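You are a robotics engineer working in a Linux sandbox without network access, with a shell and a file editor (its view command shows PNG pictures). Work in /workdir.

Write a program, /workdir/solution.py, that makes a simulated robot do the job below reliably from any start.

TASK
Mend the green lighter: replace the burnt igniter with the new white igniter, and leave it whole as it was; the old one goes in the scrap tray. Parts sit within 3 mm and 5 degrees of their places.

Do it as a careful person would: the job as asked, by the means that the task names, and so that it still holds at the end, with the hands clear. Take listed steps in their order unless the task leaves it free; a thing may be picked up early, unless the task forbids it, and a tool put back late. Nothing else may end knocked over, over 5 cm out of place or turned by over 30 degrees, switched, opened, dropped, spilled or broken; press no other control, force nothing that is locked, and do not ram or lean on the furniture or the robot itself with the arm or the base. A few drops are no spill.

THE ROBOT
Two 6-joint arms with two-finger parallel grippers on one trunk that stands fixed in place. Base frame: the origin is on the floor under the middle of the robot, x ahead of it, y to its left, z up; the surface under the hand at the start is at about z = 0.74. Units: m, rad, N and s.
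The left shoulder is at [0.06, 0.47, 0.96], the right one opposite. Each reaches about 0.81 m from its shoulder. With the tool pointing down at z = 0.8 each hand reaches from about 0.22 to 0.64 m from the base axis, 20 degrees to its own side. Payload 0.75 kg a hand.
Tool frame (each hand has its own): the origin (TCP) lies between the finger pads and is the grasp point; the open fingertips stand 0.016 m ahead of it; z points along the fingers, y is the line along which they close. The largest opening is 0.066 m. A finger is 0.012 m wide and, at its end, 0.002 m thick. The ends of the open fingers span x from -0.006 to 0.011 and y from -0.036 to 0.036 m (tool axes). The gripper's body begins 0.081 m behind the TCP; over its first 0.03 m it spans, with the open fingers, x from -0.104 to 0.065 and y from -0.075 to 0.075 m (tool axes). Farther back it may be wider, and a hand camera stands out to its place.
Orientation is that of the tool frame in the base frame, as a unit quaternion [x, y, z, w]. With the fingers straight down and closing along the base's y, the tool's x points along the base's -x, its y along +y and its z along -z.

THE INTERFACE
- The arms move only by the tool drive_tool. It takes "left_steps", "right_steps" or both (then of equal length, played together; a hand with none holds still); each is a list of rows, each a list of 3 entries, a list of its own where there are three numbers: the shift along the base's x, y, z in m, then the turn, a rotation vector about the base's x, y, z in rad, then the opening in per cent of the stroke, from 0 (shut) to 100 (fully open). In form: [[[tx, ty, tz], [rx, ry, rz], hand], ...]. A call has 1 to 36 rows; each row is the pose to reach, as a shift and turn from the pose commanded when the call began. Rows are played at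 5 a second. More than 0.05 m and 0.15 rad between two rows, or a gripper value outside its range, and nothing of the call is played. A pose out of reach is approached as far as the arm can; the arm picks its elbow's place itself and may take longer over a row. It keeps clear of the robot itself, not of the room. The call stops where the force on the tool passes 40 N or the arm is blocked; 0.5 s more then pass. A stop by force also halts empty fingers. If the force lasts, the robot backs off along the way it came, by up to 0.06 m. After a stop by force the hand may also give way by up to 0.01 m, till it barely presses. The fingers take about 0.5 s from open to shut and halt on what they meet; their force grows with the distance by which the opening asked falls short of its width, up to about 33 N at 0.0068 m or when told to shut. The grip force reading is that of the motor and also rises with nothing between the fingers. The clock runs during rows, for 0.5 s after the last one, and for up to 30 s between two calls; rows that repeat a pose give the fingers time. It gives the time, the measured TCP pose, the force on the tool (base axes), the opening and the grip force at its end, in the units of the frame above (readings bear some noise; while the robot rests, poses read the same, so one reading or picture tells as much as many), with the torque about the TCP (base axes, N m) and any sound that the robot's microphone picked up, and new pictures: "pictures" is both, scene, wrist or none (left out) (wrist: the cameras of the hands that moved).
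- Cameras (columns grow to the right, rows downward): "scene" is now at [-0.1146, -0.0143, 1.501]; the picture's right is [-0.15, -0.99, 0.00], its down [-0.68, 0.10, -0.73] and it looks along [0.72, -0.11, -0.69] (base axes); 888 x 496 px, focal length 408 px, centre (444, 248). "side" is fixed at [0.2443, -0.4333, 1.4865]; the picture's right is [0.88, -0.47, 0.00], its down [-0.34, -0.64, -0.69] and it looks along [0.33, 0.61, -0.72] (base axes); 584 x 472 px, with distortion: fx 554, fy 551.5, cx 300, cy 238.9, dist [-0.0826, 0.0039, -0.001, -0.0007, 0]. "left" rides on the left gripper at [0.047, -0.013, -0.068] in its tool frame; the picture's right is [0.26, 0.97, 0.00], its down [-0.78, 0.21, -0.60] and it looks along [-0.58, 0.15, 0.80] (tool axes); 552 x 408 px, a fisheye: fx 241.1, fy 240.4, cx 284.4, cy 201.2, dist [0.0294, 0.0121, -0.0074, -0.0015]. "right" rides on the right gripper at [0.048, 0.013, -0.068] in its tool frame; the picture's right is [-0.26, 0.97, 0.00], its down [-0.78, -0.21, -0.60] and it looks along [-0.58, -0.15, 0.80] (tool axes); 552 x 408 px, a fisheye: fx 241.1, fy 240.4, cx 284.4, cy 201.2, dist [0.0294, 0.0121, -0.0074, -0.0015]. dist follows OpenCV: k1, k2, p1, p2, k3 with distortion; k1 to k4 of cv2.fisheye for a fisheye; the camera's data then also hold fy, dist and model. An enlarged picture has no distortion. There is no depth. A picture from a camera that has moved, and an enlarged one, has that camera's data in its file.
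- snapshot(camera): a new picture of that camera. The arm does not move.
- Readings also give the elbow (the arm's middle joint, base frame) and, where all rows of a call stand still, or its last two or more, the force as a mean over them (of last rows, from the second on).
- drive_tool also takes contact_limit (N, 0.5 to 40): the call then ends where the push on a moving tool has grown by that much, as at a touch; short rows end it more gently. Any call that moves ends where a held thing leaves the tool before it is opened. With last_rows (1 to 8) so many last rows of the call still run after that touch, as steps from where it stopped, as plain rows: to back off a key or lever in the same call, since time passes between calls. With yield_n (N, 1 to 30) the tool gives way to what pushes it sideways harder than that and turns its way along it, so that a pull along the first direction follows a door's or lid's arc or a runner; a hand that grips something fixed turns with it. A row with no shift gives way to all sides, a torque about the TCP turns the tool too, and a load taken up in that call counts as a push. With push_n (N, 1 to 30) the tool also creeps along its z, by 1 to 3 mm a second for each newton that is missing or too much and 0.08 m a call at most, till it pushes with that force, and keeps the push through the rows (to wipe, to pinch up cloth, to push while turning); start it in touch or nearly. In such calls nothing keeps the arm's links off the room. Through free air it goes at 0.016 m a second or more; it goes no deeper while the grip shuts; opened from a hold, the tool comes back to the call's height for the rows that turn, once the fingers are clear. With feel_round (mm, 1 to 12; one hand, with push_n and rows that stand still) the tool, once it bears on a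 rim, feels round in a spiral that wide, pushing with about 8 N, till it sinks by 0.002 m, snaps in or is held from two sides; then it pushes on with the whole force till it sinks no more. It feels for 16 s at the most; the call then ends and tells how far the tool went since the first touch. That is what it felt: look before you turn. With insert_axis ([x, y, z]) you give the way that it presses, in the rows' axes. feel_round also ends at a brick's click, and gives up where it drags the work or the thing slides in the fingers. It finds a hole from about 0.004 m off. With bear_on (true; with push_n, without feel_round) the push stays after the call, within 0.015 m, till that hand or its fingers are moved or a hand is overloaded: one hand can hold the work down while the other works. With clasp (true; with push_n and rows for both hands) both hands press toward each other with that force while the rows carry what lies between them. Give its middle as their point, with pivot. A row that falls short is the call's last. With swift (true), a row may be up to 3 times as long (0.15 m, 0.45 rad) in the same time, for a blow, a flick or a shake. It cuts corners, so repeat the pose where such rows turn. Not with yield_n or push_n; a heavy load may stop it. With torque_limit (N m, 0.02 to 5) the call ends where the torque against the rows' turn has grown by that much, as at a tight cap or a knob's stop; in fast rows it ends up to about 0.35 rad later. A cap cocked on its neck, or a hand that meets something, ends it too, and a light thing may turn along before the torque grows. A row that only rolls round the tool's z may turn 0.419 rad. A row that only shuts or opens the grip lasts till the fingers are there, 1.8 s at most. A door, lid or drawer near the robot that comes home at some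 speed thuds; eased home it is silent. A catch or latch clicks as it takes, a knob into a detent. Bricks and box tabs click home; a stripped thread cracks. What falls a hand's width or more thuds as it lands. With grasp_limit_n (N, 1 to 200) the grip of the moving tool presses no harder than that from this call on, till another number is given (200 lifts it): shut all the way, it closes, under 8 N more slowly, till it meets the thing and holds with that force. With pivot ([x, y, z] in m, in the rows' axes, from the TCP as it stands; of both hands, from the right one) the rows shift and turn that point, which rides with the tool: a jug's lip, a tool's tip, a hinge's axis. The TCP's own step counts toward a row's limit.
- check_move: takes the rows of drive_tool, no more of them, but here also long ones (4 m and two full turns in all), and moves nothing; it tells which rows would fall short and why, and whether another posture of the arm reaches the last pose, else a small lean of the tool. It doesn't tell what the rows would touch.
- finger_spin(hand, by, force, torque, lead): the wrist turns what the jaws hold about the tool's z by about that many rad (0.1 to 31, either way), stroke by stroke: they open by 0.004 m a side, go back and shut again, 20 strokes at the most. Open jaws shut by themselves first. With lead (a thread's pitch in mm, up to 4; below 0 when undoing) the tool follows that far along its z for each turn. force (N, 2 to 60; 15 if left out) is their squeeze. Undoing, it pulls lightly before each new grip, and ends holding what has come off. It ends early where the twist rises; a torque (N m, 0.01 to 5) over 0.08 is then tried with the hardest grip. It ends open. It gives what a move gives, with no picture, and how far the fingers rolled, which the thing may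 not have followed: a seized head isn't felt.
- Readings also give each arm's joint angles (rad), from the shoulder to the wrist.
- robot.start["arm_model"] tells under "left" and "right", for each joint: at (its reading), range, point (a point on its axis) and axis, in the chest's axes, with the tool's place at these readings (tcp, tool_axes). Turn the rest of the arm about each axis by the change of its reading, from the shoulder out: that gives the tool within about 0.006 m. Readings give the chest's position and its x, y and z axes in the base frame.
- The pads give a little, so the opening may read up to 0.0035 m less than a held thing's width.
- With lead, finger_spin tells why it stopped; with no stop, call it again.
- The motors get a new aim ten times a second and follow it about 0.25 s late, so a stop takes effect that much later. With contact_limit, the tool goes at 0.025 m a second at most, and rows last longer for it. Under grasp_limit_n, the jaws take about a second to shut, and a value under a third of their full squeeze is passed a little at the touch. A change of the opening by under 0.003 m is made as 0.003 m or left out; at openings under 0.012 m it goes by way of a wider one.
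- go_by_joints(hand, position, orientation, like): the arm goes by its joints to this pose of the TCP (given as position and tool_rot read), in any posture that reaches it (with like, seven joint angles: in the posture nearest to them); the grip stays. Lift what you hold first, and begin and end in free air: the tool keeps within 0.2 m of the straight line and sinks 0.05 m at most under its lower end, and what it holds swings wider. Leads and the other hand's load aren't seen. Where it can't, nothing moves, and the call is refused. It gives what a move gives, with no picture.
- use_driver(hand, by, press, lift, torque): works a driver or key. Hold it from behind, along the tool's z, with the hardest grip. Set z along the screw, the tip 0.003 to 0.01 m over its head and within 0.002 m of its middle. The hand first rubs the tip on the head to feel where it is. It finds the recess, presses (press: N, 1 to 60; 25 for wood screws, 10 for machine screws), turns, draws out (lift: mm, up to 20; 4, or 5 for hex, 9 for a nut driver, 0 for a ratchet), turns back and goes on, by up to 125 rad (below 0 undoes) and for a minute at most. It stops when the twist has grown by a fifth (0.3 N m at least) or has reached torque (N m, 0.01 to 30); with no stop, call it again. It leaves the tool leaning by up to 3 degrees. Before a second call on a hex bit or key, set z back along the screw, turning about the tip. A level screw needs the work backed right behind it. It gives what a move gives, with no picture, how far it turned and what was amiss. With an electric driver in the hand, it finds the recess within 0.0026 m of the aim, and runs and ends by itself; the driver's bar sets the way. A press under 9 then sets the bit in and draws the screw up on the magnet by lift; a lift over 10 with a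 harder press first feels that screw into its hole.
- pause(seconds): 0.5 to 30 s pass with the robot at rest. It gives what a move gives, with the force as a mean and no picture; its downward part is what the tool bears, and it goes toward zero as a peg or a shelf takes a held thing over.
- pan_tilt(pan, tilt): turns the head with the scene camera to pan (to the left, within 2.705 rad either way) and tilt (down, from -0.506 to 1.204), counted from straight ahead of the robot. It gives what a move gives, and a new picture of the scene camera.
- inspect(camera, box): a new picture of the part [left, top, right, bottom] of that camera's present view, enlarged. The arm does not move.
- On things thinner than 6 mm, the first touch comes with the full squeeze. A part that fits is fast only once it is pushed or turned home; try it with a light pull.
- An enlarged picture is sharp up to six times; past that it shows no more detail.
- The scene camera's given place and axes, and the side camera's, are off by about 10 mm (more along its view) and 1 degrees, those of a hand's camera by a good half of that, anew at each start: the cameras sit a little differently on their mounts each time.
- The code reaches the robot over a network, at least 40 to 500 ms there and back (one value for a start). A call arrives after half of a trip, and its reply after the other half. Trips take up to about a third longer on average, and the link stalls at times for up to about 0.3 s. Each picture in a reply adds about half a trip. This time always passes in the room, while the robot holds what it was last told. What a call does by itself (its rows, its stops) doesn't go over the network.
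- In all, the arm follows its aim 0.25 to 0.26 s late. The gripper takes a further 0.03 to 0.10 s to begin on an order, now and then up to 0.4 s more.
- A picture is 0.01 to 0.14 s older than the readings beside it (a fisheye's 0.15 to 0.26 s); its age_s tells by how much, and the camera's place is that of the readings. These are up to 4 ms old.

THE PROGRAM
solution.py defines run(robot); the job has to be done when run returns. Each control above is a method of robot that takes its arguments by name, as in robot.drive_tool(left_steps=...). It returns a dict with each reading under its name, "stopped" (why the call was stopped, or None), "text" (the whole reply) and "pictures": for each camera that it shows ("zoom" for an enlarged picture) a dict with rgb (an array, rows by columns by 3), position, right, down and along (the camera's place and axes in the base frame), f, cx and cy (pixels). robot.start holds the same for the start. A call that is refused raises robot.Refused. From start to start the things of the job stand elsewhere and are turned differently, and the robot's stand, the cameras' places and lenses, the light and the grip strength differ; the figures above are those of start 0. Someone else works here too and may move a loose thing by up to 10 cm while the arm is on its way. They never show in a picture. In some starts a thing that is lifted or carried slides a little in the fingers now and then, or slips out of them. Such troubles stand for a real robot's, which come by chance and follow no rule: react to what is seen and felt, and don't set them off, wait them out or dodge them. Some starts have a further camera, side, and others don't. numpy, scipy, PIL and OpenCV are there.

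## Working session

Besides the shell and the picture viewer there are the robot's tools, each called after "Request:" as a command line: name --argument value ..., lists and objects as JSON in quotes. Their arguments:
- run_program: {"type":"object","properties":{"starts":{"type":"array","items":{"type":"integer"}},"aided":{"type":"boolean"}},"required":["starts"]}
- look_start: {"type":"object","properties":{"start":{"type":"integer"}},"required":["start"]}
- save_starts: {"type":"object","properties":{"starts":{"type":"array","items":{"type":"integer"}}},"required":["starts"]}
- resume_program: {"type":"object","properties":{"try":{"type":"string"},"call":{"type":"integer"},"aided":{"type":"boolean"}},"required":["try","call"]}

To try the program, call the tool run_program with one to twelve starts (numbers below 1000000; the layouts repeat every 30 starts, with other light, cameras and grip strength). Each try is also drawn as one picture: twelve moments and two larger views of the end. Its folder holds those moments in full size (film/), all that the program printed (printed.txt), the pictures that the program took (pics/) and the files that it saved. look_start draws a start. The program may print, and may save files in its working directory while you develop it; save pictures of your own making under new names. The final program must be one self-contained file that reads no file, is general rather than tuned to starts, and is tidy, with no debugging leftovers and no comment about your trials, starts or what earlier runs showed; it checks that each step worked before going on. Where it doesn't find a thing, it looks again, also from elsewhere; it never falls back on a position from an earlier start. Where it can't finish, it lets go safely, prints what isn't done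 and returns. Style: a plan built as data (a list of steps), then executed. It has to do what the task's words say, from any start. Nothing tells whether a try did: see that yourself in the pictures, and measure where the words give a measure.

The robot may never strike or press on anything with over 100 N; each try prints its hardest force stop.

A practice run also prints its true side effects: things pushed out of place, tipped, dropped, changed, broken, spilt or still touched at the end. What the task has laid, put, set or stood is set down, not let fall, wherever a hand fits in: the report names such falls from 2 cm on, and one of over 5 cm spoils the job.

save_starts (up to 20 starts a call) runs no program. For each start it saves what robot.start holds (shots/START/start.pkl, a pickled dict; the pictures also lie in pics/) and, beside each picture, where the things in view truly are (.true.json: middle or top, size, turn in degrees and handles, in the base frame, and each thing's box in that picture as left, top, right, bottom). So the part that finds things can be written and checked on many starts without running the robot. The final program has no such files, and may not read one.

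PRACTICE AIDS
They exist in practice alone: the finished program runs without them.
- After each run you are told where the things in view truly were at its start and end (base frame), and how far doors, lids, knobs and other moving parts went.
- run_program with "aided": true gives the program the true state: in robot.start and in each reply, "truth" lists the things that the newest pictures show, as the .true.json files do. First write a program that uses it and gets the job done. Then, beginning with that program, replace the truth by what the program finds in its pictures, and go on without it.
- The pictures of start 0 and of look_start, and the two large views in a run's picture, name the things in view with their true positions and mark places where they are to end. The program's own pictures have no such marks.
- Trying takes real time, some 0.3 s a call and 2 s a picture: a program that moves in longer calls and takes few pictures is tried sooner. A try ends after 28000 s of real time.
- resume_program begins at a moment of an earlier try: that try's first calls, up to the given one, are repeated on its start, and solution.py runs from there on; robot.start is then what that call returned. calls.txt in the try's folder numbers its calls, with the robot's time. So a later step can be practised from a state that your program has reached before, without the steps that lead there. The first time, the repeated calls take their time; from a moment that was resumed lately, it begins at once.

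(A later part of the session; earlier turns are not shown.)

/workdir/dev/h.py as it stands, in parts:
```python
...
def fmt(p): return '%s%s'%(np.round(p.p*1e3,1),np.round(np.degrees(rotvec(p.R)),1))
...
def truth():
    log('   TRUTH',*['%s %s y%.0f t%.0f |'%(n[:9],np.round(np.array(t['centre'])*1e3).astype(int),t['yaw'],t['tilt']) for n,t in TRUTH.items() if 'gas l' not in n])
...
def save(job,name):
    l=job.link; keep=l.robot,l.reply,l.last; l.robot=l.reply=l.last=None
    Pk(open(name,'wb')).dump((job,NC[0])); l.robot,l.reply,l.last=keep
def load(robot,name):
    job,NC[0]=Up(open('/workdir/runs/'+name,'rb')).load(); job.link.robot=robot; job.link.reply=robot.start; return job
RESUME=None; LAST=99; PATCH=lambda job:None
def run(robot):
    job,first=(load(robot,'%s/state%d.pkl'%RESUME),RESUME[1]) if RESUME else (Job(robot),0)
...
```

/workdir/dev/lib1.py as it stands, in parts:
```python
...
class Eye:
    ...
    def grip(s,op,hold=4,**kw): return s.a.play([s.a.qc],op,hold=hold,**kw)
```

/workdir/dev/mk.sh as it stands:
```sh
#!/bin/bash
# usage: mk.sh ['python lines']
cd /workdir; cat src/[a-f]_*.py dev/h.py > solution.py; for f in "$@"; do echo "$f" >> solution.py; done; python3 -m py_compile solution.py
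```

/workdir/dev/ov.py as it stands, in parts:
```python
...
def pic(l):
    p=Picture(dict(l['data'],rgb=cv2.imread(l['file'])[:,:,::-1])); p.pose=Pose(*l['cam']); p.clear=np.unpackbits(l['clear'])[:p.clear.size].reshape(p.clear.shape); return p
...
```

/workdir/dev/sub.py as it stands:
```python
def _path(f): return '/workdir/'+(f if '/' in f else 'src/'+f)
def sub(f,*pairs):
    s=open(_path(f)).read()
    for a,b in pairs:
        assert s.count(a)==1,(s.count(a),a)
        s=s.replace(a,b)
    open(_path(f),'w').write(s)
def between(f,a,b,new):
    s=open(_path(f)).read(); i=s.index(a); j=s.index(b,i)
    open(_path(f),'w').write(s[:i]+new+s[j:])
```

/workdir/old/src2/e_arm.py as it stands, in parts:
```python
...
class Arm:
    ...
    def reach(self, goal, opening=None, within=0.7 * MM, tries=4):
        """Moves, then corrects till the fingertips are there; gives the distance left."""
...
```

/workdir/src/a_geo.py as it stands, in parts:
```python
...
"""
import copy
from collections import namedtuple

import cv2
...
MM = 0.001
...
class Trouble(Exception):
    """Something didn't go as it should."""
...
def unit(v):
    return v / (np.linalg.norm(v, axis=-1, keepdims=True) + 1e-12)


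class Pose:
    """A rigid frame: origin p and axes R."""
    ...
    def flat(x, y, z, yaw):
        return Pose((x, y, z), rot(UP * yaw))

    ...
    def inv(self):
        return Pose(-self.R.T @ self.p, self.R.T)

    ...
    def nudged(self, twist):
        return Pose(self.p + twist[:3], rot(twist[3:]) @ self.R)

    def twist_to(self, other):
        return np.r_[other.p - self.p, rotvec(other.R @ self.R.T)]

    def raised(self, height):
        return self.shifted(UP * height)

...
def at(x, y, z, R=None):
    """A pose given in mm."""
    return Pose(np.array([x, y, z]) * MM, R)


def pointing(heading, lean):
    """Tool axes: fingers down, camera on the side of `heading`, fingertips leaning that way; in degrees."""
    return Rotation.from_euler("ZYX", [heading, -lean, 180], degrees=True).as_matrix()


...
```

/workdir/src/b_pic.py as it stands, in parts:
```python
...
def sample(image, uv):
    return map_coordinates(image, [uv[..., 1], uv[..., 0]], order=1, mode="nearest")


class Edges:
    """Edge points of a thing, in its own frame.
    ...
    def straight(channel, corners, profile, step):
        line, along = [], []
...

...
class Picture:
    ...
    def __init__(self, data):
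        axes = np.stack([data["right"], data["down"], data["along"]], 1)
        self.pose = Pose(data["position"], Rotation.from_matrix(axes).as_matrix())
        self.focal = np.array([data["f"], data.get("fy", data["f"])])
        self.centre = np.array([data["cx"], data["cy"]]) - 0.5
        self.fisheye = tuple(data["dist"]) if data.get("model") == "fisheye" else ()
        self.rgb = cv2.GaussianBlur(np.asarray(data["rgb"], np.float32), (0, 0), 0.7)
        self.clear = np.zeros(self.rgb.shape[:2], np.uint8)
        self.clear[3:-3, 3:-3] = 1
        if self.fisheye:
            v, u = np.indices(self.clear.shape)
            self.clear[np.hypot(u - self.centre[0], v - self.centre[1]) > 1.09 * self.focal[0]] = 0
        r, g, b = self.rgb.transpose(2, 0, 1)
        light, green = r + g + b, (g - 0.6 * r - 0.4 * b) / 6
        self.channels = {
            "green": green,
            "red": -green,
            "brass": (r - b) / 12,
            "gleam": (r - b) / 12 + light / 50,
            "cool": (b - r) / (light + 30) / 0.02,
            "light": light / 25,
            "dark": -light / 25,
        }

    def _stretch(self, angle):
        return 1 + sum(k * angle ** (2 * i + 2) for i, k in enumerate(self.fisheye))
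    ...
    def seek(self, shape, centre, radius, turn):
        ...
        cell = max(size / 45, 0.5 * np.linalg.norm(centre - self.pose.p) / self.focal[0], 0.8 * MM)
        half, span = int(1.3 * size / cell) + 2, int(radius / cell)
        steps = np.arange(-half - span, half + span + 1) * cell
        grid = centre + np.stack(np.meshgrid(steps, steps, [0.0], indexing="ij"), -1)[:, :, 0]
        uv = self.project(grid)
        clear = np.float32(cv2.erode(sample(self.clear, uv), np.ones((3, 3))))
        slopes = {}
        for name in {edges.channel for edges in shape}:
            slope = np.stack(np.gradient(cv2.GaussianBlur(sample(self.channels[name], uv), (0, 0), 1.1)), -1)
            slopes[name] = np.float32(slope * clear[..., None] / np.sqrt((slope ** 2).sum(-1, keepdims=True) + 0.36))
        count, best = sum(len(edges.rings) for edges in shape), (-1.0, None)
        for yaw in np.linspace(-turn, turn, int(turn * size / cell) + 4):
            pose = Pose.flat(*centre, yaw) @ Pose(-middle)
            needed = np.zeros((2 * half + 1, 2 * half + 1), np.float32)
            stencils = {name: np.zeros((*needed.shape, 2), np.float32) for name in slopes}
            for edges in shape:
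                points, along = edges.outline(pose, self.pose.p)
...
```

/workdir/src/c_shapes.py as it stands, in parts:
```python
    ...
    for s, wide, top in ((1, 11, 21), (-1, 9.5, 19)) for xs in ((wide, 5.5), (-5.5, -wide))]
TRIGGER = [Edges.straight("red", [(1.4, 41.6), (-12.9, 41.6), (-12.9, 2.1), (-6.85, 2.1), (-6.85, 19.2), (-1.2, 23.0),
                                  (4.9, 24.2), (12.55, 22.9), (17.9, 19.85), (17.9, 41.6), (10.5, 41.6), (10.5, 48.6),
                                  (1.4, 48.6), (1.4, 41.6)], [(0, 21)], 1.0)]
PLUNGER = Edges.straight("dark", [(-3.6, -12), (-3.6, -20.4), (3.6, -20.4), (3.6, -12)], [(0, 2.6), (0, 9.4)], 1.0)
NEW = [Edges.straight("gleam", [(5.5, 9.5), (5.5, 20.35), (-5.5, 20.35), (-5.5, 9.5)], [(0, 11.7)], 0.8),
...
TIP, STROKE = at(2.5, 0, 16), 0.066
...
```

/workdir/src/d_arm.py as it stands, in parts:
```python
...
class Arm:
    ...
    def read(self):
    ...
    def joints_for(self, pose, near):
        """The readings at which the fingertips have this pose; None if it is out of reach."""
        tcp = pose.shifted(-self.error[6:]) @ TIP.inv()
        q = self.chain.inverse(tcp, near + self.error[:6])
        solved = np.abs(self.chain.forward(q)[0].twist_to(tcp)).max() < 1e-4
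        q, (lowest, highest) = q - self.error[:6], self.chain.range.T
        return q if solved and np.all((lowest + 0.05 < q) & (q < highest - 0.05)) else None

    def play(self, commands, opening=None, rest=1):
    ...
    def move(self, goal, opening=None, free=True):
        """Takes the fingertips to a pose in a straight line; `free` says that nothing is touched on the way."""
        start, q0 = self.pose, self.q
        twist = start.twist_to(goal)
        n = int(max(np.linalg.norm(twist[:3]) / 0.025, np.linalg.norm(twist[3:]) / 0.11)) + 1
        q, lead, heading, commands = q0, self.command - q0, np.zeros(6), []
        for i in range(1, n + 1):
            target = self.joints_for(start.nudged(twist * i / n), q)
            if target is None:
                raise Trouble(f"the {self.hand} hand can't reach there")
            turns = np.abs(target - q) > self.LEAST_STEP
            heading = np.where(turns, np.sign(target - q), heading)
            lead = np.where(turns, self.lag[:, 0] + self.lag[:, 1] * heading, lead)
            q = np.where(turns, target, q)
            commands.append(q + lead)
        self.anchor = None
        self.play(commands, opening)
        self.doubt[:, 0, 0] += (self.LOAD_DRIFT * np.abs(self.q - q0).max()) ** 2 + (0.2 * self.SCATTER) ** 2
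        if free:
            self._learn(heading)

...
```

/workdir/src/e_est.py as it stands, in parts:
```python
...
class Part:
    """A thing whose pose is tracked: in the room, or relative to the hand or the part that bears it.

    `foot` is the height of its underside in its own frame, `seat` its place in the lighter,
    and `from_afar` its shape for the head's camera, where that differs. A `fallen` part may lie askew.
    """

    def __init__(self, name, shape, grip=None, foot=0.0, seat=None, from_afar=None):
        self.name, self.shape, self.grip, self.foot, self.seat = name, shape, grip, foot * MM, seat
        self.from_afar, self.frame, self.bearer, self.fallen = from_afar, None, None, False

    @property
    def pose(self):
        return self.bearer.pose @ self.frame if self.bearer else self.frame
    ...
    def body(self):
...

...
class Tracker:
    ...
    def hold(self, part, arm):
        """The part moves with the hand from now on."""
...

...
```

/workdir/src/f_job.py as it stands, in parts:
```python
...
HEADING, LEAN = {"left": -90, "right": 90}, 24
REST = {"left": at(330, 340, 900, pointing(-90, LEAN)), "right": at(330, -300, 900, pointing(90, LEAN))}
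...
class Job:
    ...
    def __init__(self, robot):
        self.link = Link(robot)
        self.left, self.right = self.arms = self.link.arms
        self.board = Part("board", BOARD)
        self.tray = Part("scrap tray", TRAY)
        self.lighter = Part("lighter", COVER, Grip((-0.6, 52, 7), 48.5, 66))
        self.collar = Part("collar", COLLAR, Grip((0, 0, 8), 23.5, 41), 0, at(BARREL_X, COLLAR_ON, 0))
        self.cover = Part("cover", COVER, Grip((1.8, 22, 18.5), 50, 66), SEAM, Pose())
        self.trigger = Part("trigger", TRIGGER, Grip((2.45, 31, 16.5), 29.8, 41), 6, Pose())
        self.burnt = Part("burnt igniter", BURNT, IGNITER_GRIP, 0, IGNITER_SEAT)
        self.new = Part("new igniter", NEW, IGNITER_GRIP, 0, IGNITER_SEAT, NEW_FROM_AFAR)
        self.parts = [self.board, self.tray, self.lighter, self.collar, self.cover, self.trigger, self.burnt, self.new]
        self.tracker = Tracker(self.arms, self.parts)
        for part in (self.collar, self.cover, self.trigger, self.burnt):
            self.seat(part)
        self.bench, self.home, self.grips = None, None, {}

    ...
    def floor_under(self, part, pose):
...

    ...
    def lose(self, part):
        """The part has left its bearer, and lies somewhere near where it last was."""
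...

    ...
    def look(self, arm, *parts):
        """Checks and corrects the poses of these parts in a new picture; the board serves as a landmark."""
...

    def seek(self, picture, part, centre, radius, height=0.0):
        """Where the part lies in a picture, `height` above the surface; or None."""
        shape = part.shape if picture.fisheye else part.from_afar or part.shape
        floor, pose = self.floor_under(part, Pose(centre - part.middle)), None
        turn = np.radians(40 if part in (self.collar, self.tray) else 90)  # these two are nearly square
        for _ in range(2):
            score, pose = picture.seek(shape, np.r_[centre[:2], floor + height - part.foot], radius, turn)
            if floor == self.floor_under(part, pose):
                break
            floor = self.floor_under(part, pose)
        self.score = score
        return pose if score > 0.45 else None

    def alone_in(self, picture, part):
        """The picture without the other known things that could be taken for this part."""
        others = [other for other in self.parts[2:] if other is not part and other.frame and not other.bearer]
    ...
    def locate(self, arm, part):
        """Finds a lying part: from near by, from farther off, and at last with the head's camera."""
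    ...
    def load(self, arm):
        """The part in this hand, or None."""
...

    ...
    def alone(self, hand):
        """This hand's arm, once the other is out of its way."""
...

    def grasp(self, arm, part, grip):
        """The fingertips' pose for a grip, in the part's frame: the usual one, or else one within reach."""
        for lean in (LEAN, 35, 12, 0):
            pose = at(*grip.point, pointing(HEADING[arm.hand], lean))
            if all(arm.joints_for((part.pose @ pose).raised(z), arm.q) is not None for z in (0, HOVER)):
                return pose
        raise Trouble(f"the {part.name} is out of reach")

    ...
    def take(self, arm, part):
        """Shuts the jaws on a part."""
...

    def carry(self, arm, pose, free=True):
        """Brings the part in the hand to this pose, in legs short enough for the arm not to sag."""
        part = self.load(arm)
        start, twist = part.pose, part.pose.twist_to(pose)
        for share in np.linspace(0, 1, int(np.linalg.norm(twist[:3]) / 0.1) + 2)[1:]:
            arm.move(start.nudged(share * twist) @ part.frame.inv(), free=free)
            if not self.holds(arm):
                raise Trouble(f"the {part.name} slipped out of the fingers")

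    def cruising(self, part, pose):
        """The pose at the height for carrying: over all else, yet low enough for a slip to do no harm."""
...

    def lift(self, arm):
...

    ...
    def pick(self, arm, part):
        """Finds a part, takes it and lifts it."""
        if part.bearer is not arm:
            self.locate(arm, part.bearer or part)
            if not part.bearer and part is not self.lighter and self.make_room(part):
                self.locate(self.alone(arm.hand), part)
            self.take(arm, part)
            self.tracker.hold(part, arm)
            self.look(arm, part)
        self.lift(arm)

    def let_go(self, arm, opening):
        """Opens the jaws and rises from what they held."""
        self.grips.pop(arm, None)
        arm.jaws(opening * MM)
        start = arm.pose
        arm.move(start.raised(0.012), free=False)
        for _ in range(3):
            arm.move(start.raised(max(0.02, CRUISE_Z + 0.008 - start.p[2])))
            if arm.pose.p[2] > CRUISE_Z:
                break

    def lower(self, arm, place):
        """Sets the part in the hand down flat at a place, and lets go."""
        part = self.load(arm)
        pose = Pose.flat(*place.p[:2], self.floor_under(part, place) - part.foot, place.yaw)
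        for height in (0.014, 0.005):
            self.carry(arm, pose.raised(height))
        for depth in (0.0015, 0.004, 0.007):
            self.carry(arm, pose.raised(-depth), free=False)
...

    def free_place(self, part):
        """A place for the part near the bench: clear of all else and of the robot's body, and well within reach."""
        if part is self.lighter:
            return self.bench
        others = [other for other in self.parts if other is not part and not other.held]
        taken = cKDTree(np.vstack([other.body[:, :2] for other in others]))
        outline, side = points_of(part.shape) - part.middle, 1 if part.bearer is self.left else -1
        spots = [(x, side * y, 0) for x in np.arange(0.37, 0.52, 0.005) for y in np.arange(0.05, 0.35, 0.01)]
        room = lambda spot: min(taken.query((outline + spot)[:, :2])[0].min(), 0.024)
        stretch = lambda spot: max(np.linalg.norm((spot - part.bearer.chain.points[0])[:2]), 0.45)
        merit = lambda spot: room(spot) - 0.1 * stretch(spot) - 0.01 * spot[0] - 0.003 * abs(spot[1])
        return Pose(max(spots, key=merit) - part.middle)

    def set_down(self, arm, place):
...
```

View /workdir/runs/087_start96/hand.png

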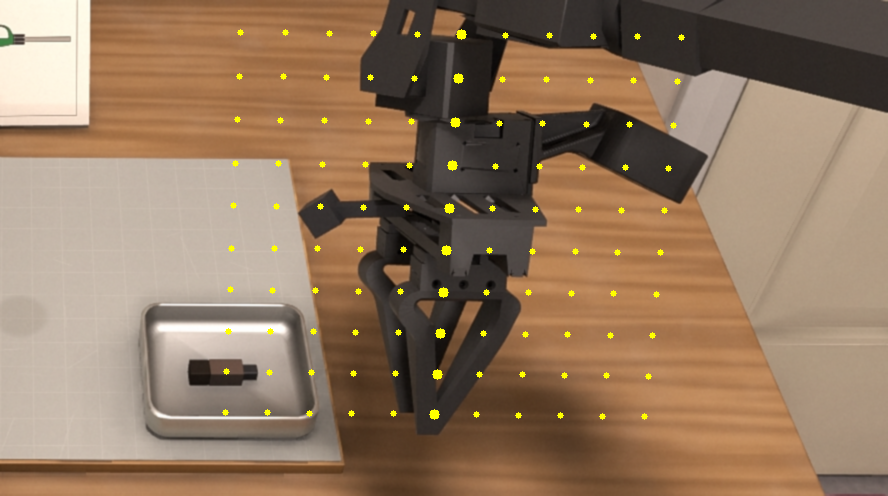

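```bash
cd /workdir; cat > /tmp/e.py <<'E'
exec(open('/workdir/dev/sub.py').read())
sub('b_pic.py',
('''            "dark": -light / 25,
        }
''','''            "dark": -light / 25,
        }
        self.bold = {**self.channels, "red": np.maximum(r - 2 * g + b, 40) / 12}  # for seeking: red, not just ungreen
'''),
('sample(self.channels[name], uv), (0, 0), 1.1)','sample(self.bold[name], uv), (0, 0), 1.1)'))
between('c_shapes.py','TRIGGER = [','PLUNGER =','''LEVER = [(1.4, 41.6), (-12.9, 41.6), (-12.9, 2.1), (-6.85, 2.1), (-6.85, 19.2), (-1.2, 23.0), (4.9, 24.2),
         (12.55, 22.9), (17.9, 19.85), (17.9, 41.6), (10.5, 41.6), (10.5, 48.6), (1.4, 48.6), (1.4, 41.6)]
TRIGGER = [Edges.straight("red", LEVER, [(0, 21)], 1.0)]
UPTURNED = [Edges.straight("red", [(5 - x, y) for x, y in LEVER[::-1]], [(0, 21)], 1.0)]
''')
sub('d_arm.py',
('''        q, (lowest, highest) = q - self.error[:6], self.chain.range.T
        return q if solved and np.all((lowest + 0.05 < q) & (q < highest - 0.05)) else None
''','''        q, (lowest, highest) = (q - self.error[:6] + np.pi) % (2 * np.pi) - np.pi, self.chain.range.T
        return q if solved and np.all((lowest + 0.05 < q) & (q < highest - 0.05)) else None

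    def way_to(self, goal):
        """The twist that takes the fingertips to a pose: the long way round, if the wrist would pass its end."""
        twist, end = self.pose.twist_to(goal), self.joints_for(goal, self.q)
        if end is not None and (end - self.q)[5] * twist[5] > 1:
            twist[3:] -= 2 * np.pi * unit(twist[3:])
        return twist
'''),
('''        start, q0 = self.pose, self.q
        twist = start.twist_to(goal)
''','''        start, twist, q0 = self.pose, self.way_to(goal), self.q
'''))
sub('e_est.py',
('''    `foot` is the height of its underside in its own frame, `seat` its place in the lighter,
    and `from_afar` its shape for the head's camera, where that differs. A `fallen` part may lie askew.
''','''    `foot` is the height of its underside in its own frame, `seat` its place in the lighter, and `from_afar`
    its shape for the head's camera, where that differs. A `fallen` part may lie askew, and show any of its `faces`.
'''),
('seat=None, from_afar=None):','seat=None, from_afar=None, faces=None):'),
('self.from_afar, self.frame, self.bearer, self.fallen = from_afar, None, None, False','self.from_afar, self.faces, self.frame, self.bearer, self.fallen = from_afar, faces, None, None, False'))
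sub('f_job.py',
('29.8, 41), 6, Pose())','29.8, 41), 6, Pose(),\n                            faces=(TRIGGER, UPTURNED))'),
('''        shape = part.shape if picture.fisheye else part.from_afar or part.shape
        floor, pose = self.floor_under(part, Pose(centre - part.middle)), None
        turn = np.radians(40 if part in (self.collar, self.tray) else 90)  # these two are nearly square
        for _ in range(2):
            score, pose = picture.seek(shape, np.r_[centre[:2], floor + height - part.foot], radius, turn)
''','''        shapes = part.fallen and part.faces or [part.shape if picture.fisheye else part.from_afar or part.shape]
        nearly_square = part in (self.collar, self.tray)
        turn = np.radians(40 if nearly_square else 180 if part.fallen else 90)
        floor = self.floor_under(part, Pose(centre - part.middle))
        for _ in range(2):
            centre = np.r_[centre[:2], floor + height - part.foot]
            score, pose, shape = max(((*picture.seek(shape, centre, radius, turn), shape) for shape in shapes),
                                     key=lambda match: match[0])
'''),
('''        self.score = score
        return pose if score > 0.45 else None
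''','''        self.score = score
        if part.faces and score > 0.45:
            part.shape = shape
        return pose if score > 0.45 else None
'''),
('''        for lean in (LEAN, 35, 12, 0):
            pose = at(*grip.point, pointing(HEADING[arm.hand], lean))
''','''        for turn, lean in itertools.product((0, 15, -15, 25, -25), (LEAN, 35, 12, 0)):
            pose = at(*grip.point, pointing(HEADING[arm.hand] + turn, lean))
'''),
('''        start, twist = part.pose, part.pose.twist_to(pose)
''','''        start, twist = arm.pose, arm.way_to(pose @ part.frame.inv())
'''),
('arm.move(start.nudged(share * twist) @ part.frame.inv(), free=free)','arm.move(start.nudged(share * twist), free=free)'),
('''            self.look(arm, part)
        self.lift(arm)

''','''            self.look(arm, part)
        self.lift(arm)
        if part.shape is UPTURNED:
            self.turn_over(arm, part)
            raise Trouble(f"the {part.name} lay upside down")

    def turn_over(self, arm, part):
        """Stands the part in the hand on its far end, well away from all else, and tips it over from there."""
        self.carry(arm, self.cruising(part, self.free_place(part, 0.12)))
        self.carry(arm, Pose(arm.pose.p, pointing(HEADING[arm.hand], -52)) @ part.frame)
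        floor = self.floor(part.pose.p)
        for height in (0.008, 0.0):
            self.carry(arm, part.pose.raised(floor + height - part.body[:, 2].min()), free=height > 0)
        spot = Pose.flat(*arm.pose.p[:2], floor, 0)
        self.lose(part)
        self.let_go(arm, STROKE / MM)
        side = 1 if arm is self.right else -1
        for y, z in ((-24, 55), (-24, 25), (-20, 16), (20, 30)):
            arm.move(spot @ at(5, side * y, z, REST[arm.hand].R), 0.01)

'''),
('''    def free_place(self, part):
        """A place for the part near the bench: clear of all else and of the robot's body, and well within reach."""
''','''    def free_place(self, part, gap=0.024):
        """A place for the part near the bench: this far from all else, clear of the robot, and well within reach."""
'''),
('[0].min(), 0.024)','[0].min(), gap)'))
sub('a_geo.py',('import copy\n','import copy\nimport itertools\n'))
E
python3 /tmp/e.py; bash dev/mk.sh; cat > /tmp/s.py <<'E'
import sys; sys.argv=['x']
exec(open('/workdir/dev/ov.py').read())
import time
for run,i0 in (('084_start96',122),('068_start38',0)):
    L=load(run); seen=set()
    for i,l in enumerate(L):
        if l['hand']!='right' or 'file' not in l or l['file'] in seen: continue
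        t=l['truth'].get('red trigger')
        if not t or i<i0 or t['tilt']<90: continue
        seen.add(l['file']); p=pic(l); c=np.array(t['centre']); out=[]
        p.clear[:]=1
        for h in (0,0.011):
          for sh in (TRIGGER,UPTURNED):
            t0=time.time(); s,pose=p.seek(sh,np.r_[c[:2],0.734+h],0.125,np.pi)
            out.append('%.2f %s y%.0f'%(s,np.round((pose([0.0025,0.025,0])-c)[:2]*1e3).astype(int),np.degrees(pose.yaw)))
        print(run,i,l['file'][-13:],'d%.0f'%(np.linalg.norm(p.pose.p-c)*1e3),' | '.join(out),'%.1fs'%(time.time()-t0))
        if len(seen)>9: break
E
python3 /tmp/s.py
```

```text
084_start96 122 278_right.png d196 0.49 [-1  1] y33 | 0.79 [1 2] y36 | 0.46 [-1  0] y33 | 0.75 [0 1] y36 1.2s
084_start96 129 281_right.png d269 0.48 [0 2] y33 | 0.77 [1 2] y39 | 0.47 [-1  0] y33 | 0.75 [-1  1] y39 1.1s
084_start96 136 283_right.png d272 0.34 [-5 16] y-170 | 0.64 [3 2] y39 | 0.34 [-8 17] y-173 | 0.66 [-1  2] y36 1.1s
084_start96 143 285_right.png d332 0.49 [0 3] y33 | 0.73 [1 4] y43 | 0.49 [-1 -1] y33 | 0.73 [-1  0] y39 1.1s
084_start96 150 289_right.png d222 0.40 [ 0 -2] y13 | 0.61 [0 0] y29 | 0.35 [-2  5] y10 | 0.51 [-1  7] y26 1.1s
084_start96 154 291_right.png d281 0.30 [-17   5] y-46 | 0.29 [2 2] y33 | 0.28 [-19   9] y-46 | 0.28 [0 6] y33 1.0s
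084_start96 158 293_right.png d320 0.00 [-125 -124] y-180 | 0.00 [-125 -124] y-180 | 0.00 [-125 -124] y-180 | 0.00 [-125 -124] y-180 1.1s
084_start96 162 295_right.png d315 0.32 [ 6 22] y65 | 0.33 [3 1] y39 | 0.32 [ 4 22] y65 | 0.31 [-1  2] y39 1.3s
084_start96 165 298_right.png d271 0.48 [ 2 -4] y10 | 0.66 [ 3 -3] y26 | 0.45 [ 0 11] y7 | 0.60 [-1 11] y33 1.2s
084_start96 168 300_right.png d272 0.44 [ 0 -3] y10 | 0.60 [ 1 -2] y29 | 0.40 [-1  6] y10 | 0.56 [1 8] y23 1.3s
068_start38 129 288_right.png d210 0.43 [-3 -2] y16 | 0.66 [-1  0] y20 | 0.40 [ 2 -3] y16 | 0.61 [ 3 -1] y20 1.2s
068_start38 132 291_right.png d148 0.43 [-1 -1] y20 | 0.80 [-1 -1] y20 | 0.34 [ 0 -1] y20 | 0.63 [-1  0] y20 1.3s
068_start38 135 293_right.png d201 0.42 [-2 -2] y16 | 0.77 [-1 -2] y20 | 0.36 [-2 -4] y10 | 0.67 [-1 -4] y20 1.3s
068_start38 142 295_right.png d271 0.44 [-1 -1] y13 | 0.76 [ 0 -1] y20 | 0.41 [-2 -4] y10 | 0.72 [-1 -4] y20 1.1s
068_start38 149 297_right.png d265 0.36 [-2  5] y16 | 0.42 [0 0] y23 | 0.33 [-5  5] y16 | 0.39 [-2 -1] y23 1.2s
068_start38 152 299_right.png d151 0.43 [-1  0] y16 | 0.80 [0 0] y20 | 0.34 [ 1 -1] y20 | 0.65 [1 0] y20 1.3s
068_start38 155 301_right.png d200 0.43 [-2 -1] y16 | 0.78 [-1 -1] y20 | 0.38 [-2 -4] y16 | 0.68 [-1 -3] y20 1.3s
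068_start38 162 303_right.png d272 0.44 [-1 -1] y13 | 0.76 [ 0 -1] y20 | 0.41 [ 0 -4] y-0 | 0.71 [ 0 -4] y20 1.5s
068_start38 169 306_right.png d265 0.37 [-5 13] y-160 | 0.45 [-1  0] y23 | 0.34 [-7 13] y-160 | 0.41 [-2  0] y23 1.2s
068_start38 173 308_right.png d150 0.43 [-2 -1] y16 | 0.79 [ 0 -1] y20 | 0.33 [ 0 -1] y20 | 0.61 [0 0] y20 1.2s
```

```bash
cd /workdir; python3 - <<'E'
exec(open('/workdir/dev/sub.py').read())
sub('dev/h.py',("job.link.reply=robot.start; return job","job.link.reply=robot.start\n    for p in job.parts: p.faces=(TRIGGER,UPTURNED) if p is job.trigger else None\n    return job"))
E
bash dev/mk.sh "RESUME=('084_start96',8)" 'LAST=8'; awk 'length>120' src/*.py
```

```text
(no output)
```

Request:
resume_program --try "084_start96" --call 220 --aided true

```text
start 96: the program ran to its end; ended at 313 s after 35 calls; force stops 0; side effects: gl shell was pushed out of place; picture: runs/088_start96/film.png
truly, at the start (base frame, m): white igniter middle [0.485, 0.285, 0.757], turned -90.0 degrees; red trigger middle [0.574, 0.172, 0.764], turned -90.0 degrees; green case cover middle [0.572, 0.202, 0.771], turned -90.0 degrees; nose collar middle [0.565, 0.116, 0.764], turned 88.0 degrees; scrap tray top [0.485, -0.135, 0.755], turned -90.0 degrees; scrap tray middle [0.485, -0.135, 0.762], turned -90.0 degrees; gas lighter board middle [0.555, 0.12, 0.745], turned -90.0 degrees; green lighter middle [0.572, 0.146, 0.76], turned -90.0 degrees
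truly, at the end (base frame, m): gas tank middle [0.365, 0.067, 0.752], turned -93.0 degrees; white igniter middle [0.376, 0.022, 0.755], turned -92.0 degrees; red trigger middle [0.371, -0.016, 0.753], turned -92.0 degrees; green case cover middle [0.372, 0.21, 0.746], turned -90.0 degrees; nose collar middle [0.354, -0.164, 0.752], turned 1.0 degrees; burnt igniter middle [0.484, -0.133, 0.761], turned -89.0 degrees; scrap tray top [0.485, -0.135, 0.755], turned -90.0 degrees; green lighter middle [0.367, -0.042, 0.749], turned -92.0 degrees; scrap tray middle [0.485, -0.135, 0.762], turned -90.0 degrees; gas lighter board middle [0.555, 0.12, 0.745], turned -90.0 degrees
8@220 9@255 cpu 2
```

```bash
cd /workdir; cat >> dev/h.py <<'E'
def flip(job,x,y,yaw):
    """test: lay the trigger upside down there"""
    job.link.last=None; arm,part=job.alone('right'),job.trigger
    job.pick(arm,part); job.turn_over(arm,part); job.locate(arm,part); truth(); print('flipped:',part.shape is UPTURNED,fmt(part.pose))
    job.take(arm,part); job.tracker.hold(part,arm); job.look(arm,part); job.lift(arm)
    job.set_down(arm,Pose.flat(x*MM,y*MM,0,np.radians(yaw))); job.lose(part); job.locate(arm,part); truth(); save(job,'state99.pkl'); print('laid at call',NC[0])
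E
bash dev/mk.sh "RESUME=('084_start96',8)" 'LAST=8' 'def PATCH(j): flip(j,400,-120,20)'
```

```text
(no output)
```

Request:
resume_program --try "084_start96" --call 220 --aided true

```text
start 96: the program ran to its end; ended at 410 s after 113 calls; force stops 0; side effects: gl shell was pushed out of place; picture: runs/089_start96/film.png
truly, at the start (base frame, m): white igniter middle [0.485, 0.285, 0.757], turned -90.0 degrees; red trigger middle [0.574, 0.172, 0.764], turned -90.0 degrees; green case cover middle [0.572, 0.202, 0.771], turned -90.0 degrees; nose collar middle [0.565, 0.116, 0.764], turned 88.0 degrees; scrap tray top [0.485, -0.135, 0.755], turned -90.0 degrees; scrap tray middle [0.485, -0.135, 0.762], turned -90.0 degrees; gas lighter board middle [0.555, 0.12, 0.745], turned -90.0 degrees; green lighter middle [0.572, 0.146, 0.76], turned -90.0 degrees
truly, at the end (base frame, m): gas tank middle [0.365, 0.069, 0.752], turned -93.0 degrees; white igniter middle [0.376, 0.024, 0.756], turned -92.0 degrees; red trigger middle [0.371, -0.016, 0.756], turned -93.0 degrees; green case cover middle [0.372, 0.21, 0.746], turned -90.0 degrees; nose collar middle [0.354, -0.164, 0.752], turned 1.0 degrees; burnt igniter middle [0.484, -0.133, 0.761], turned -89.0 degrees; scrap tray top [0.485, -0.135, 0.755], turned -90.0 degrees; green lighter middle [0.367, -0.04, 0.749], turned -92.0 degrees; scrap tray middle [0.485, -0.135, 0.762], turned -90.0 degrees; gas lighter board middle [0.555, 0.12, 0.745], turned -90.0 degrees
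flipped: False [354.4 -374.5 736.1][5.5 -2.5 -0.6]
laid at call 287
8@287 9@333 cpu 4
```

```bash
cd /workdir; grep -v "board r" runs/089_start96/log.txt | sed -n 22,75p | cut -c1-220; python3 - <<'E'
import cv2,numpy as np,glob
fs=sorted(glob.glob('/workdir/runs/089_start96/film/*'))
print(fs)
E
```

```text
  #240 t300 R n2 tip[357.6 -330.7 766.9] F[-5 -5 4] w29.8  e[-9 28 -25 11 -22 2] miss [-2.0 -1.0 0.7 -0.4 0.1 -0.2] 
  #241 t301 R n2 tip[357.3 -331.0 758.3] F[-6 -4 4] w29.8  e[-9 29 -26 12 -18 3] miss [-0.2 -0.3 0.0 0.0 0.0 0.0] touch
  #242 t304 R n5 tip[357.5 -331.1 758.2] F[1 0 0] w65.8  e[-9 29 -26 13 -17 2]
  #243 t305 R n2 tip[358.0 -330.1 769.1] F[7 5 -6] w65.8  e[-9 -13 -5 15 -17 0] miss [0.5 0.9 -1.1 0.1 0.1 -0.0] touch
  #244 t306 R n2 tip[358.2 -330.2 791.9] F[6 5 -6] w65.8  e[-10 -12 -6 15 -15 -1] miss [0.7 0.8 -1.1 0.1 0.0 0.1] 
  #245 t310 R n14 tip[369.2 -357.6 800.7] F[0 1 3] w9.6  e[-13 46 -5 32 0 -50] miss [6.9 -2.6 5.7 -0.8 -1.0 -2.1] 
  #246 t311 R n3 tip[360.2 -355.7 765.5] F[2 1 4] w9.6  e[-13 51 -10 39 -3 -58] miss [-2.1 -0.7 0.5 -0.2 0.2 -0.0] 
  #247 t312 R n2 tip[361.0 -351.2 755.1] F[-6 -2 4] w9.6  e[-11 50 -26 40 3 -61] miss [-1.3 -0.2 -0.9 -0.3 0.1 -0.1] 
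  #248 t313 R n3 tip[364.2 -310.6 771.4] F[-2 0 -6] w9.6  e[-10 17 -21 35 5 -50] miss [1.9 0.4 1.4 -0.0 -0.5 0.2] 
  #249 t315 R n5 tip[355.4 -362.6 847.2] F[0 0 -6] w65.7  e[-15 9 -6 26 -4 -47] miss [4.7 1.9 2.2 0.5 -0.2 0.0] 
    seek trigger 0.72 [353.9 -375.7 734.0][0.0 0.0 0.0]
    fit[11] #250 R trigger r4 ok 0.95 n144 chi1 d[0.7 1.5 2.2 5.5 -2.5 -0.6] tipd[-0.2 -0.2 -0.1] [354.4 -374.5 736.1][5.5 -2.5 -0.6]
   TRUTH gas tank [365 68 752] y-93 t0 | white ign [376 23 755] y-92 t0 | red trigg [353 -353 747] y-90 t0 | green cas [372 210 746] y-90 t0 | nose coll [354 -164 752] y1 t90 | burnt ign [484 -133 761] y-89 t0 | scrap tr
  #251 t319 R n3 tip[352.9 -346.8 805.2] F[1 -2 4] w40.6  e[-9 54 -6 40 -4 -61] miss [-3.5 -1.6 -0.3 -0.3 0.3 -0.1] 
    fit[12] #252 R trigger r4 ok 0.99 n151 chi2 d[-0.7 0.4 -2.0 0.6 0.2 0.4] tipd[0.2 0.0 0.4] [354.0 -374.0 734.5][6.1 -2.3 -0.3]
  #253 t321 R n3 tip[355.9 -346.8 778.7] F[-5 0 4] w40.6  e[-8 50 -22 27 3 -47] miss [0.1 -1.8 -1.6 0.0 -0.1 -0.5] 
    fit[14] #254 R trigger r4 ok 1.00 n152 chi3 d[-0.4 -0.7 -1.0 -1.5 0.6 -0.4] tipd[0.0 0.4 0.6] [353.5 -374.4 734.1][4.7 -1.7 -0.6]
  #255 t322 R n2 tip[353.5 -345.4 765.6] F[-5 -1 4] w40.6  e[-5 53 -26 27 4 -41] miss [-2.3 -0.6 -0.6 -0.2 0.0 0.3] 
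  #256 t323 R n2 tip[354.2 -345.6 757.1] F[-5 -2 4] w40.6  e[-10 55 -25 42 3 -62] miss [-1.6 -0.7 -0.0 -0.3 0.3 -0.1] touch
  #257 t324 R n2 tip[354.5 -345.6 752.8] F[-4 -2 5] w40.6  e[-10 54 -24 42 4 -65] miss [-1.3 -0.7 -0.3 -0.3 0.4 -0.3] touch
    fit[16] #258 R trigger r4 ok 0.99 n151 chi5 d[-0.3 -0.4 -0.7 -1.6 0.5 0.1] tipd[-0.1 0.3 0.7] [353.1 -374.5 734.1][3.1 -1.3 -0.5]
  #259 t326 R n2 tip[356.6 -342.6 768.4] F[0 -1 -6] w40.6  e[-12 26 -21 34 6 -63] miss [1.1 1.8 3.1 -0.2 -0.2 -0.2] 
  #260 t327 R n2 tip[355.9 -344.6 754.5] F[-2 -1 4] w40.6  e[-15 55 -21 28 6 -49] miss [0.4 -0.2 -1.7 0.1 -0.2 0.2] touch
  #261 t328 R n2 tip[355.8 -344.4 750.1] F[-2 -1 3] w40.6  e[-12 54 -20 26 8 -51] miss [0.3 0.0 -2.1 0.0 -0.1 0.1] touch
    fit[18] #262 R trigger r4 ok 0.99 n151 chi2 d[0.1 -0.1 -0.1 -0.8 -0.2 0.0] tipd[-0.0 0.1 0.3] [353.2 -374.4 734.3][2.2 -1.5 -0.4]
  #263 t330 R n2 tip[354.8 -345.5 763.0] F[6 0 -6] w40.6  e[-11 22 -12 33 13 -50] miss [-0.7 -1.4 -2.0 -0.3 -0.2 0.3] 
  #264 t331 R n2 tip[352.9 -343.7 753.7] F[-4 -1 4] w40.6  e[-11 52 -27 28 7 -50] miss [-2.5 0.4 -2.3 0.2 0.5 -0.1] touch
  #265 t332 R n2 tip[353.1 -343.8 749.7] F[-5 -2 4] w40.6  e[-11 51 -26 31 7 -55] miss [-2.3 0.3 -2.4 0.2 0.6 -0.2] touch
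    fit[20] #266 R trigger r4 ok 0.98 n149 chi0 d[0.2 -0.2 0.1 -0.5 -0.3 0.1] tipd[-0.0 0.0 0.1] [353.4 -374.6 734.4][1.8 -1.8 -0.3]
  #267 t334 R n2 tip[358.1 -344.4 765.3] F[2 0 -6] w40.6  e[-9 21 -22 25 12 -44] miss [2.7 -0.2 0.3 0.1 -0.4 -0.2] 
  #268 t335 R n2 tip[352.1 -344.1 753.8] F[3 0 4] w40.6  e[-9 51 -15 29 6 -52] miss [-3.4 0.1 -2.2 0.1 0.7 -0.1] touch
  #269 t336 R n2 tip[352.6 -344.2 749.6] F[-5 -2 5] w40.6  e[-9 51 -27 27 7 -51] miss [-2.9 -0.0 -2.3 0.1 0.7 -0.2] touch
    fit[22] #270 R trigger r4 ok 0.99 n150 chi1 d[-0.0 -0.3 -0.0 -0.3 -0.1 -0.0] tipd[0.0 0.0 0.1] [353.4 -374.9 734.5][1.5 -1.9 -0.3]
  #271 t338 R n5 tip[353.8 -344.1 749.8] F[-5 1 3] w29.8  e[-10 49 -23 31 7 -56]
    fit[24] #272 R trigger(held) r4 ok 1.00 n115 chi2 d[-1.3 0.0 0.9 -0.6 -0.2 -0.3] tipd[0.0 0.0 0.0] [352.1 -374.9 735.4][0.8 -2.1 -0.6]
  #273 t340 R n2 tip[354.6 -343.5 754.5] F[0 1 -7] w29.8  e[-10 22 -21 27 8 -49] miss [0.7 0.6 0.8 0.1 0.0 -0.0] touch
  #274 t341 R n2 tip[353.7 -344.3 761.5] F[5 1 -7] w29.8  e[-10 20 -8 36 8 -58] miss [-0.1 -0.2 -0.2 -0.1 0.3 -0.1] touch
  #275 t342 R n3 tip[355.6 -343.3 793.3] F[-2 0 -6] w29.8  e[-13 17 -14 37 7 -63] miss [1.7 0.7 -0.0 -0.2 0.3 -0.1] 
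  #276 t344 R n5 tip[363.3 -259.7 789.1] F[-7 -4 2] w29.8  e[-9 45 -24 29 7 -47] miss [-4.2 -0.8 -4.0 -0.0 0.6 0.4] 
  #277 t346 R n5 tip[379.4 -175.0 785.7] F[-7 -4 2] w29.8  e[-10 26 -16 31 12 -43] miss [0.0 -0.4 -7.3 -0.4 0.3 0.2] 
  #278 t347 R n5 tip[390.5 -92.0 792.0] F[-8 -6 1] w29.8  e[-7 30 -29 23 19 -27] miss [-0.7 -1.8 -0.8 0.3 -0.1 0.2] 
    fit[26] #279 R trigger(held) r4 ok 0.95 n109 chi0 d[0.2 0.0 0.2 0.0 -0.2 -0.1] tipd[0.0 0.0 0.0] [399.6 -121.7 778.2][0.2 -0.4 20.1]
  #280 t349 R n3 tip[390.3 -91.0 763.0] F[-7 -6 3] w29.8  e[-6 33 -29 28 10 -35] miss [-0.7 -0.8 1.3 -0.0 0.2 -0.1] 
  #281 t350 R n2 tip[390.5 -90.8 752.6] F[-6 -6 4] w29.8  e[-6 32 -29 29 9 -37] miss [-0.6 -0.6 -0.1 -0.1 0.2 -0.0] 
  #282 t351 R n2 tip[392.1 -88.0 751.4] F[-7 -6 9] w29.8  e[-7 40 -25 25 6 -36] miss [1.1 2.2 5.3 0.4 -0.2 -0.0] touch
  #283 t354 R n5 tip[392.1 -87.8 751.3] F[1 1 1] w40.8  e[-7 40 -25 24 7 -36]
  #284 t355 R n2 tip[392.4 -87.9 761.4] F[0 0 -6] w40.8  e[-7 -12 -18 30 7 -37] miss [0.4 -0.1 -1.9 -0.3 0.3 0.0] touch
  #285 t356 R n3 tip[392.7 -87.9 791.7] F[7 6 -5] w40.8  e[-7 -7 -15 26 17 -32] miss [0.6 -0.1 -1.3 -0.1 -0.1 -0.1] 
  #286 t358 R n5 tip[396.0 -127.0 846.3] F[9 6 -3] w65.8  e[-11 -14 7 41 -14 -46] miss [1.2 1.0 1.3 -0.6 0.5 0.4] 
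    seek trigger 0.66 [401.0 -119.4 734.0][0.0 0.0 19.6]
    fit[29] #287 R trigger r4 ok 0.85 n129 chi2 d[-0.3 0.4 5.7 4.8 3.3 0.3] tipd[0.1 -0.2 -0.7] [400.7 -119.2 739.0][5.2 2.5 19.9]
   TRUTH gas tank [365 68 752] y-93 t0 | white ign [376 23 755] y-92 t0 | red trigg [394 -96 747] y-70 t0 | green cas [372 210 746] y-90 t0 | nose coll [354 -164 752] y1 t90 | burnt ign [484 -133 761] y-89 t0 | scrap tra
=== 8 fit the trigger (call 287)
  #288 t362 R n2 tip[396.1 -130.8 853.1] F[8 7 -2] w65.8  e[-15 -13 11 56 -14 -59] miss [0.3 0.6 0.9 -0.3 -0.2 0.1] 
['/workdir/runs/089_start96/film/00_272s.png', '/workdir/runs/089_start96/film/01_288s.png', '/workdir/runs/089_start96/film/02_288s.png', '/workdir/runs/089_start96/film/03_304s.png', '/workdir/runs/089_start96/film/04_321s.png', '/workdir/runs/089_start96/film/05_338s.png', '/workdir/runs/089_start96/film/06_338s.png', '/workdir/runs/089_start96/film/07_356s.png', '/workdir/runs/089_start96/film/08_375s.png', '/workdir/runs/089_start96/film/09_396s.png', '/workdir/runs/089_start96/film/10_396s.png', '/workdir/runs/089_start96/film/11_410s.png']
```

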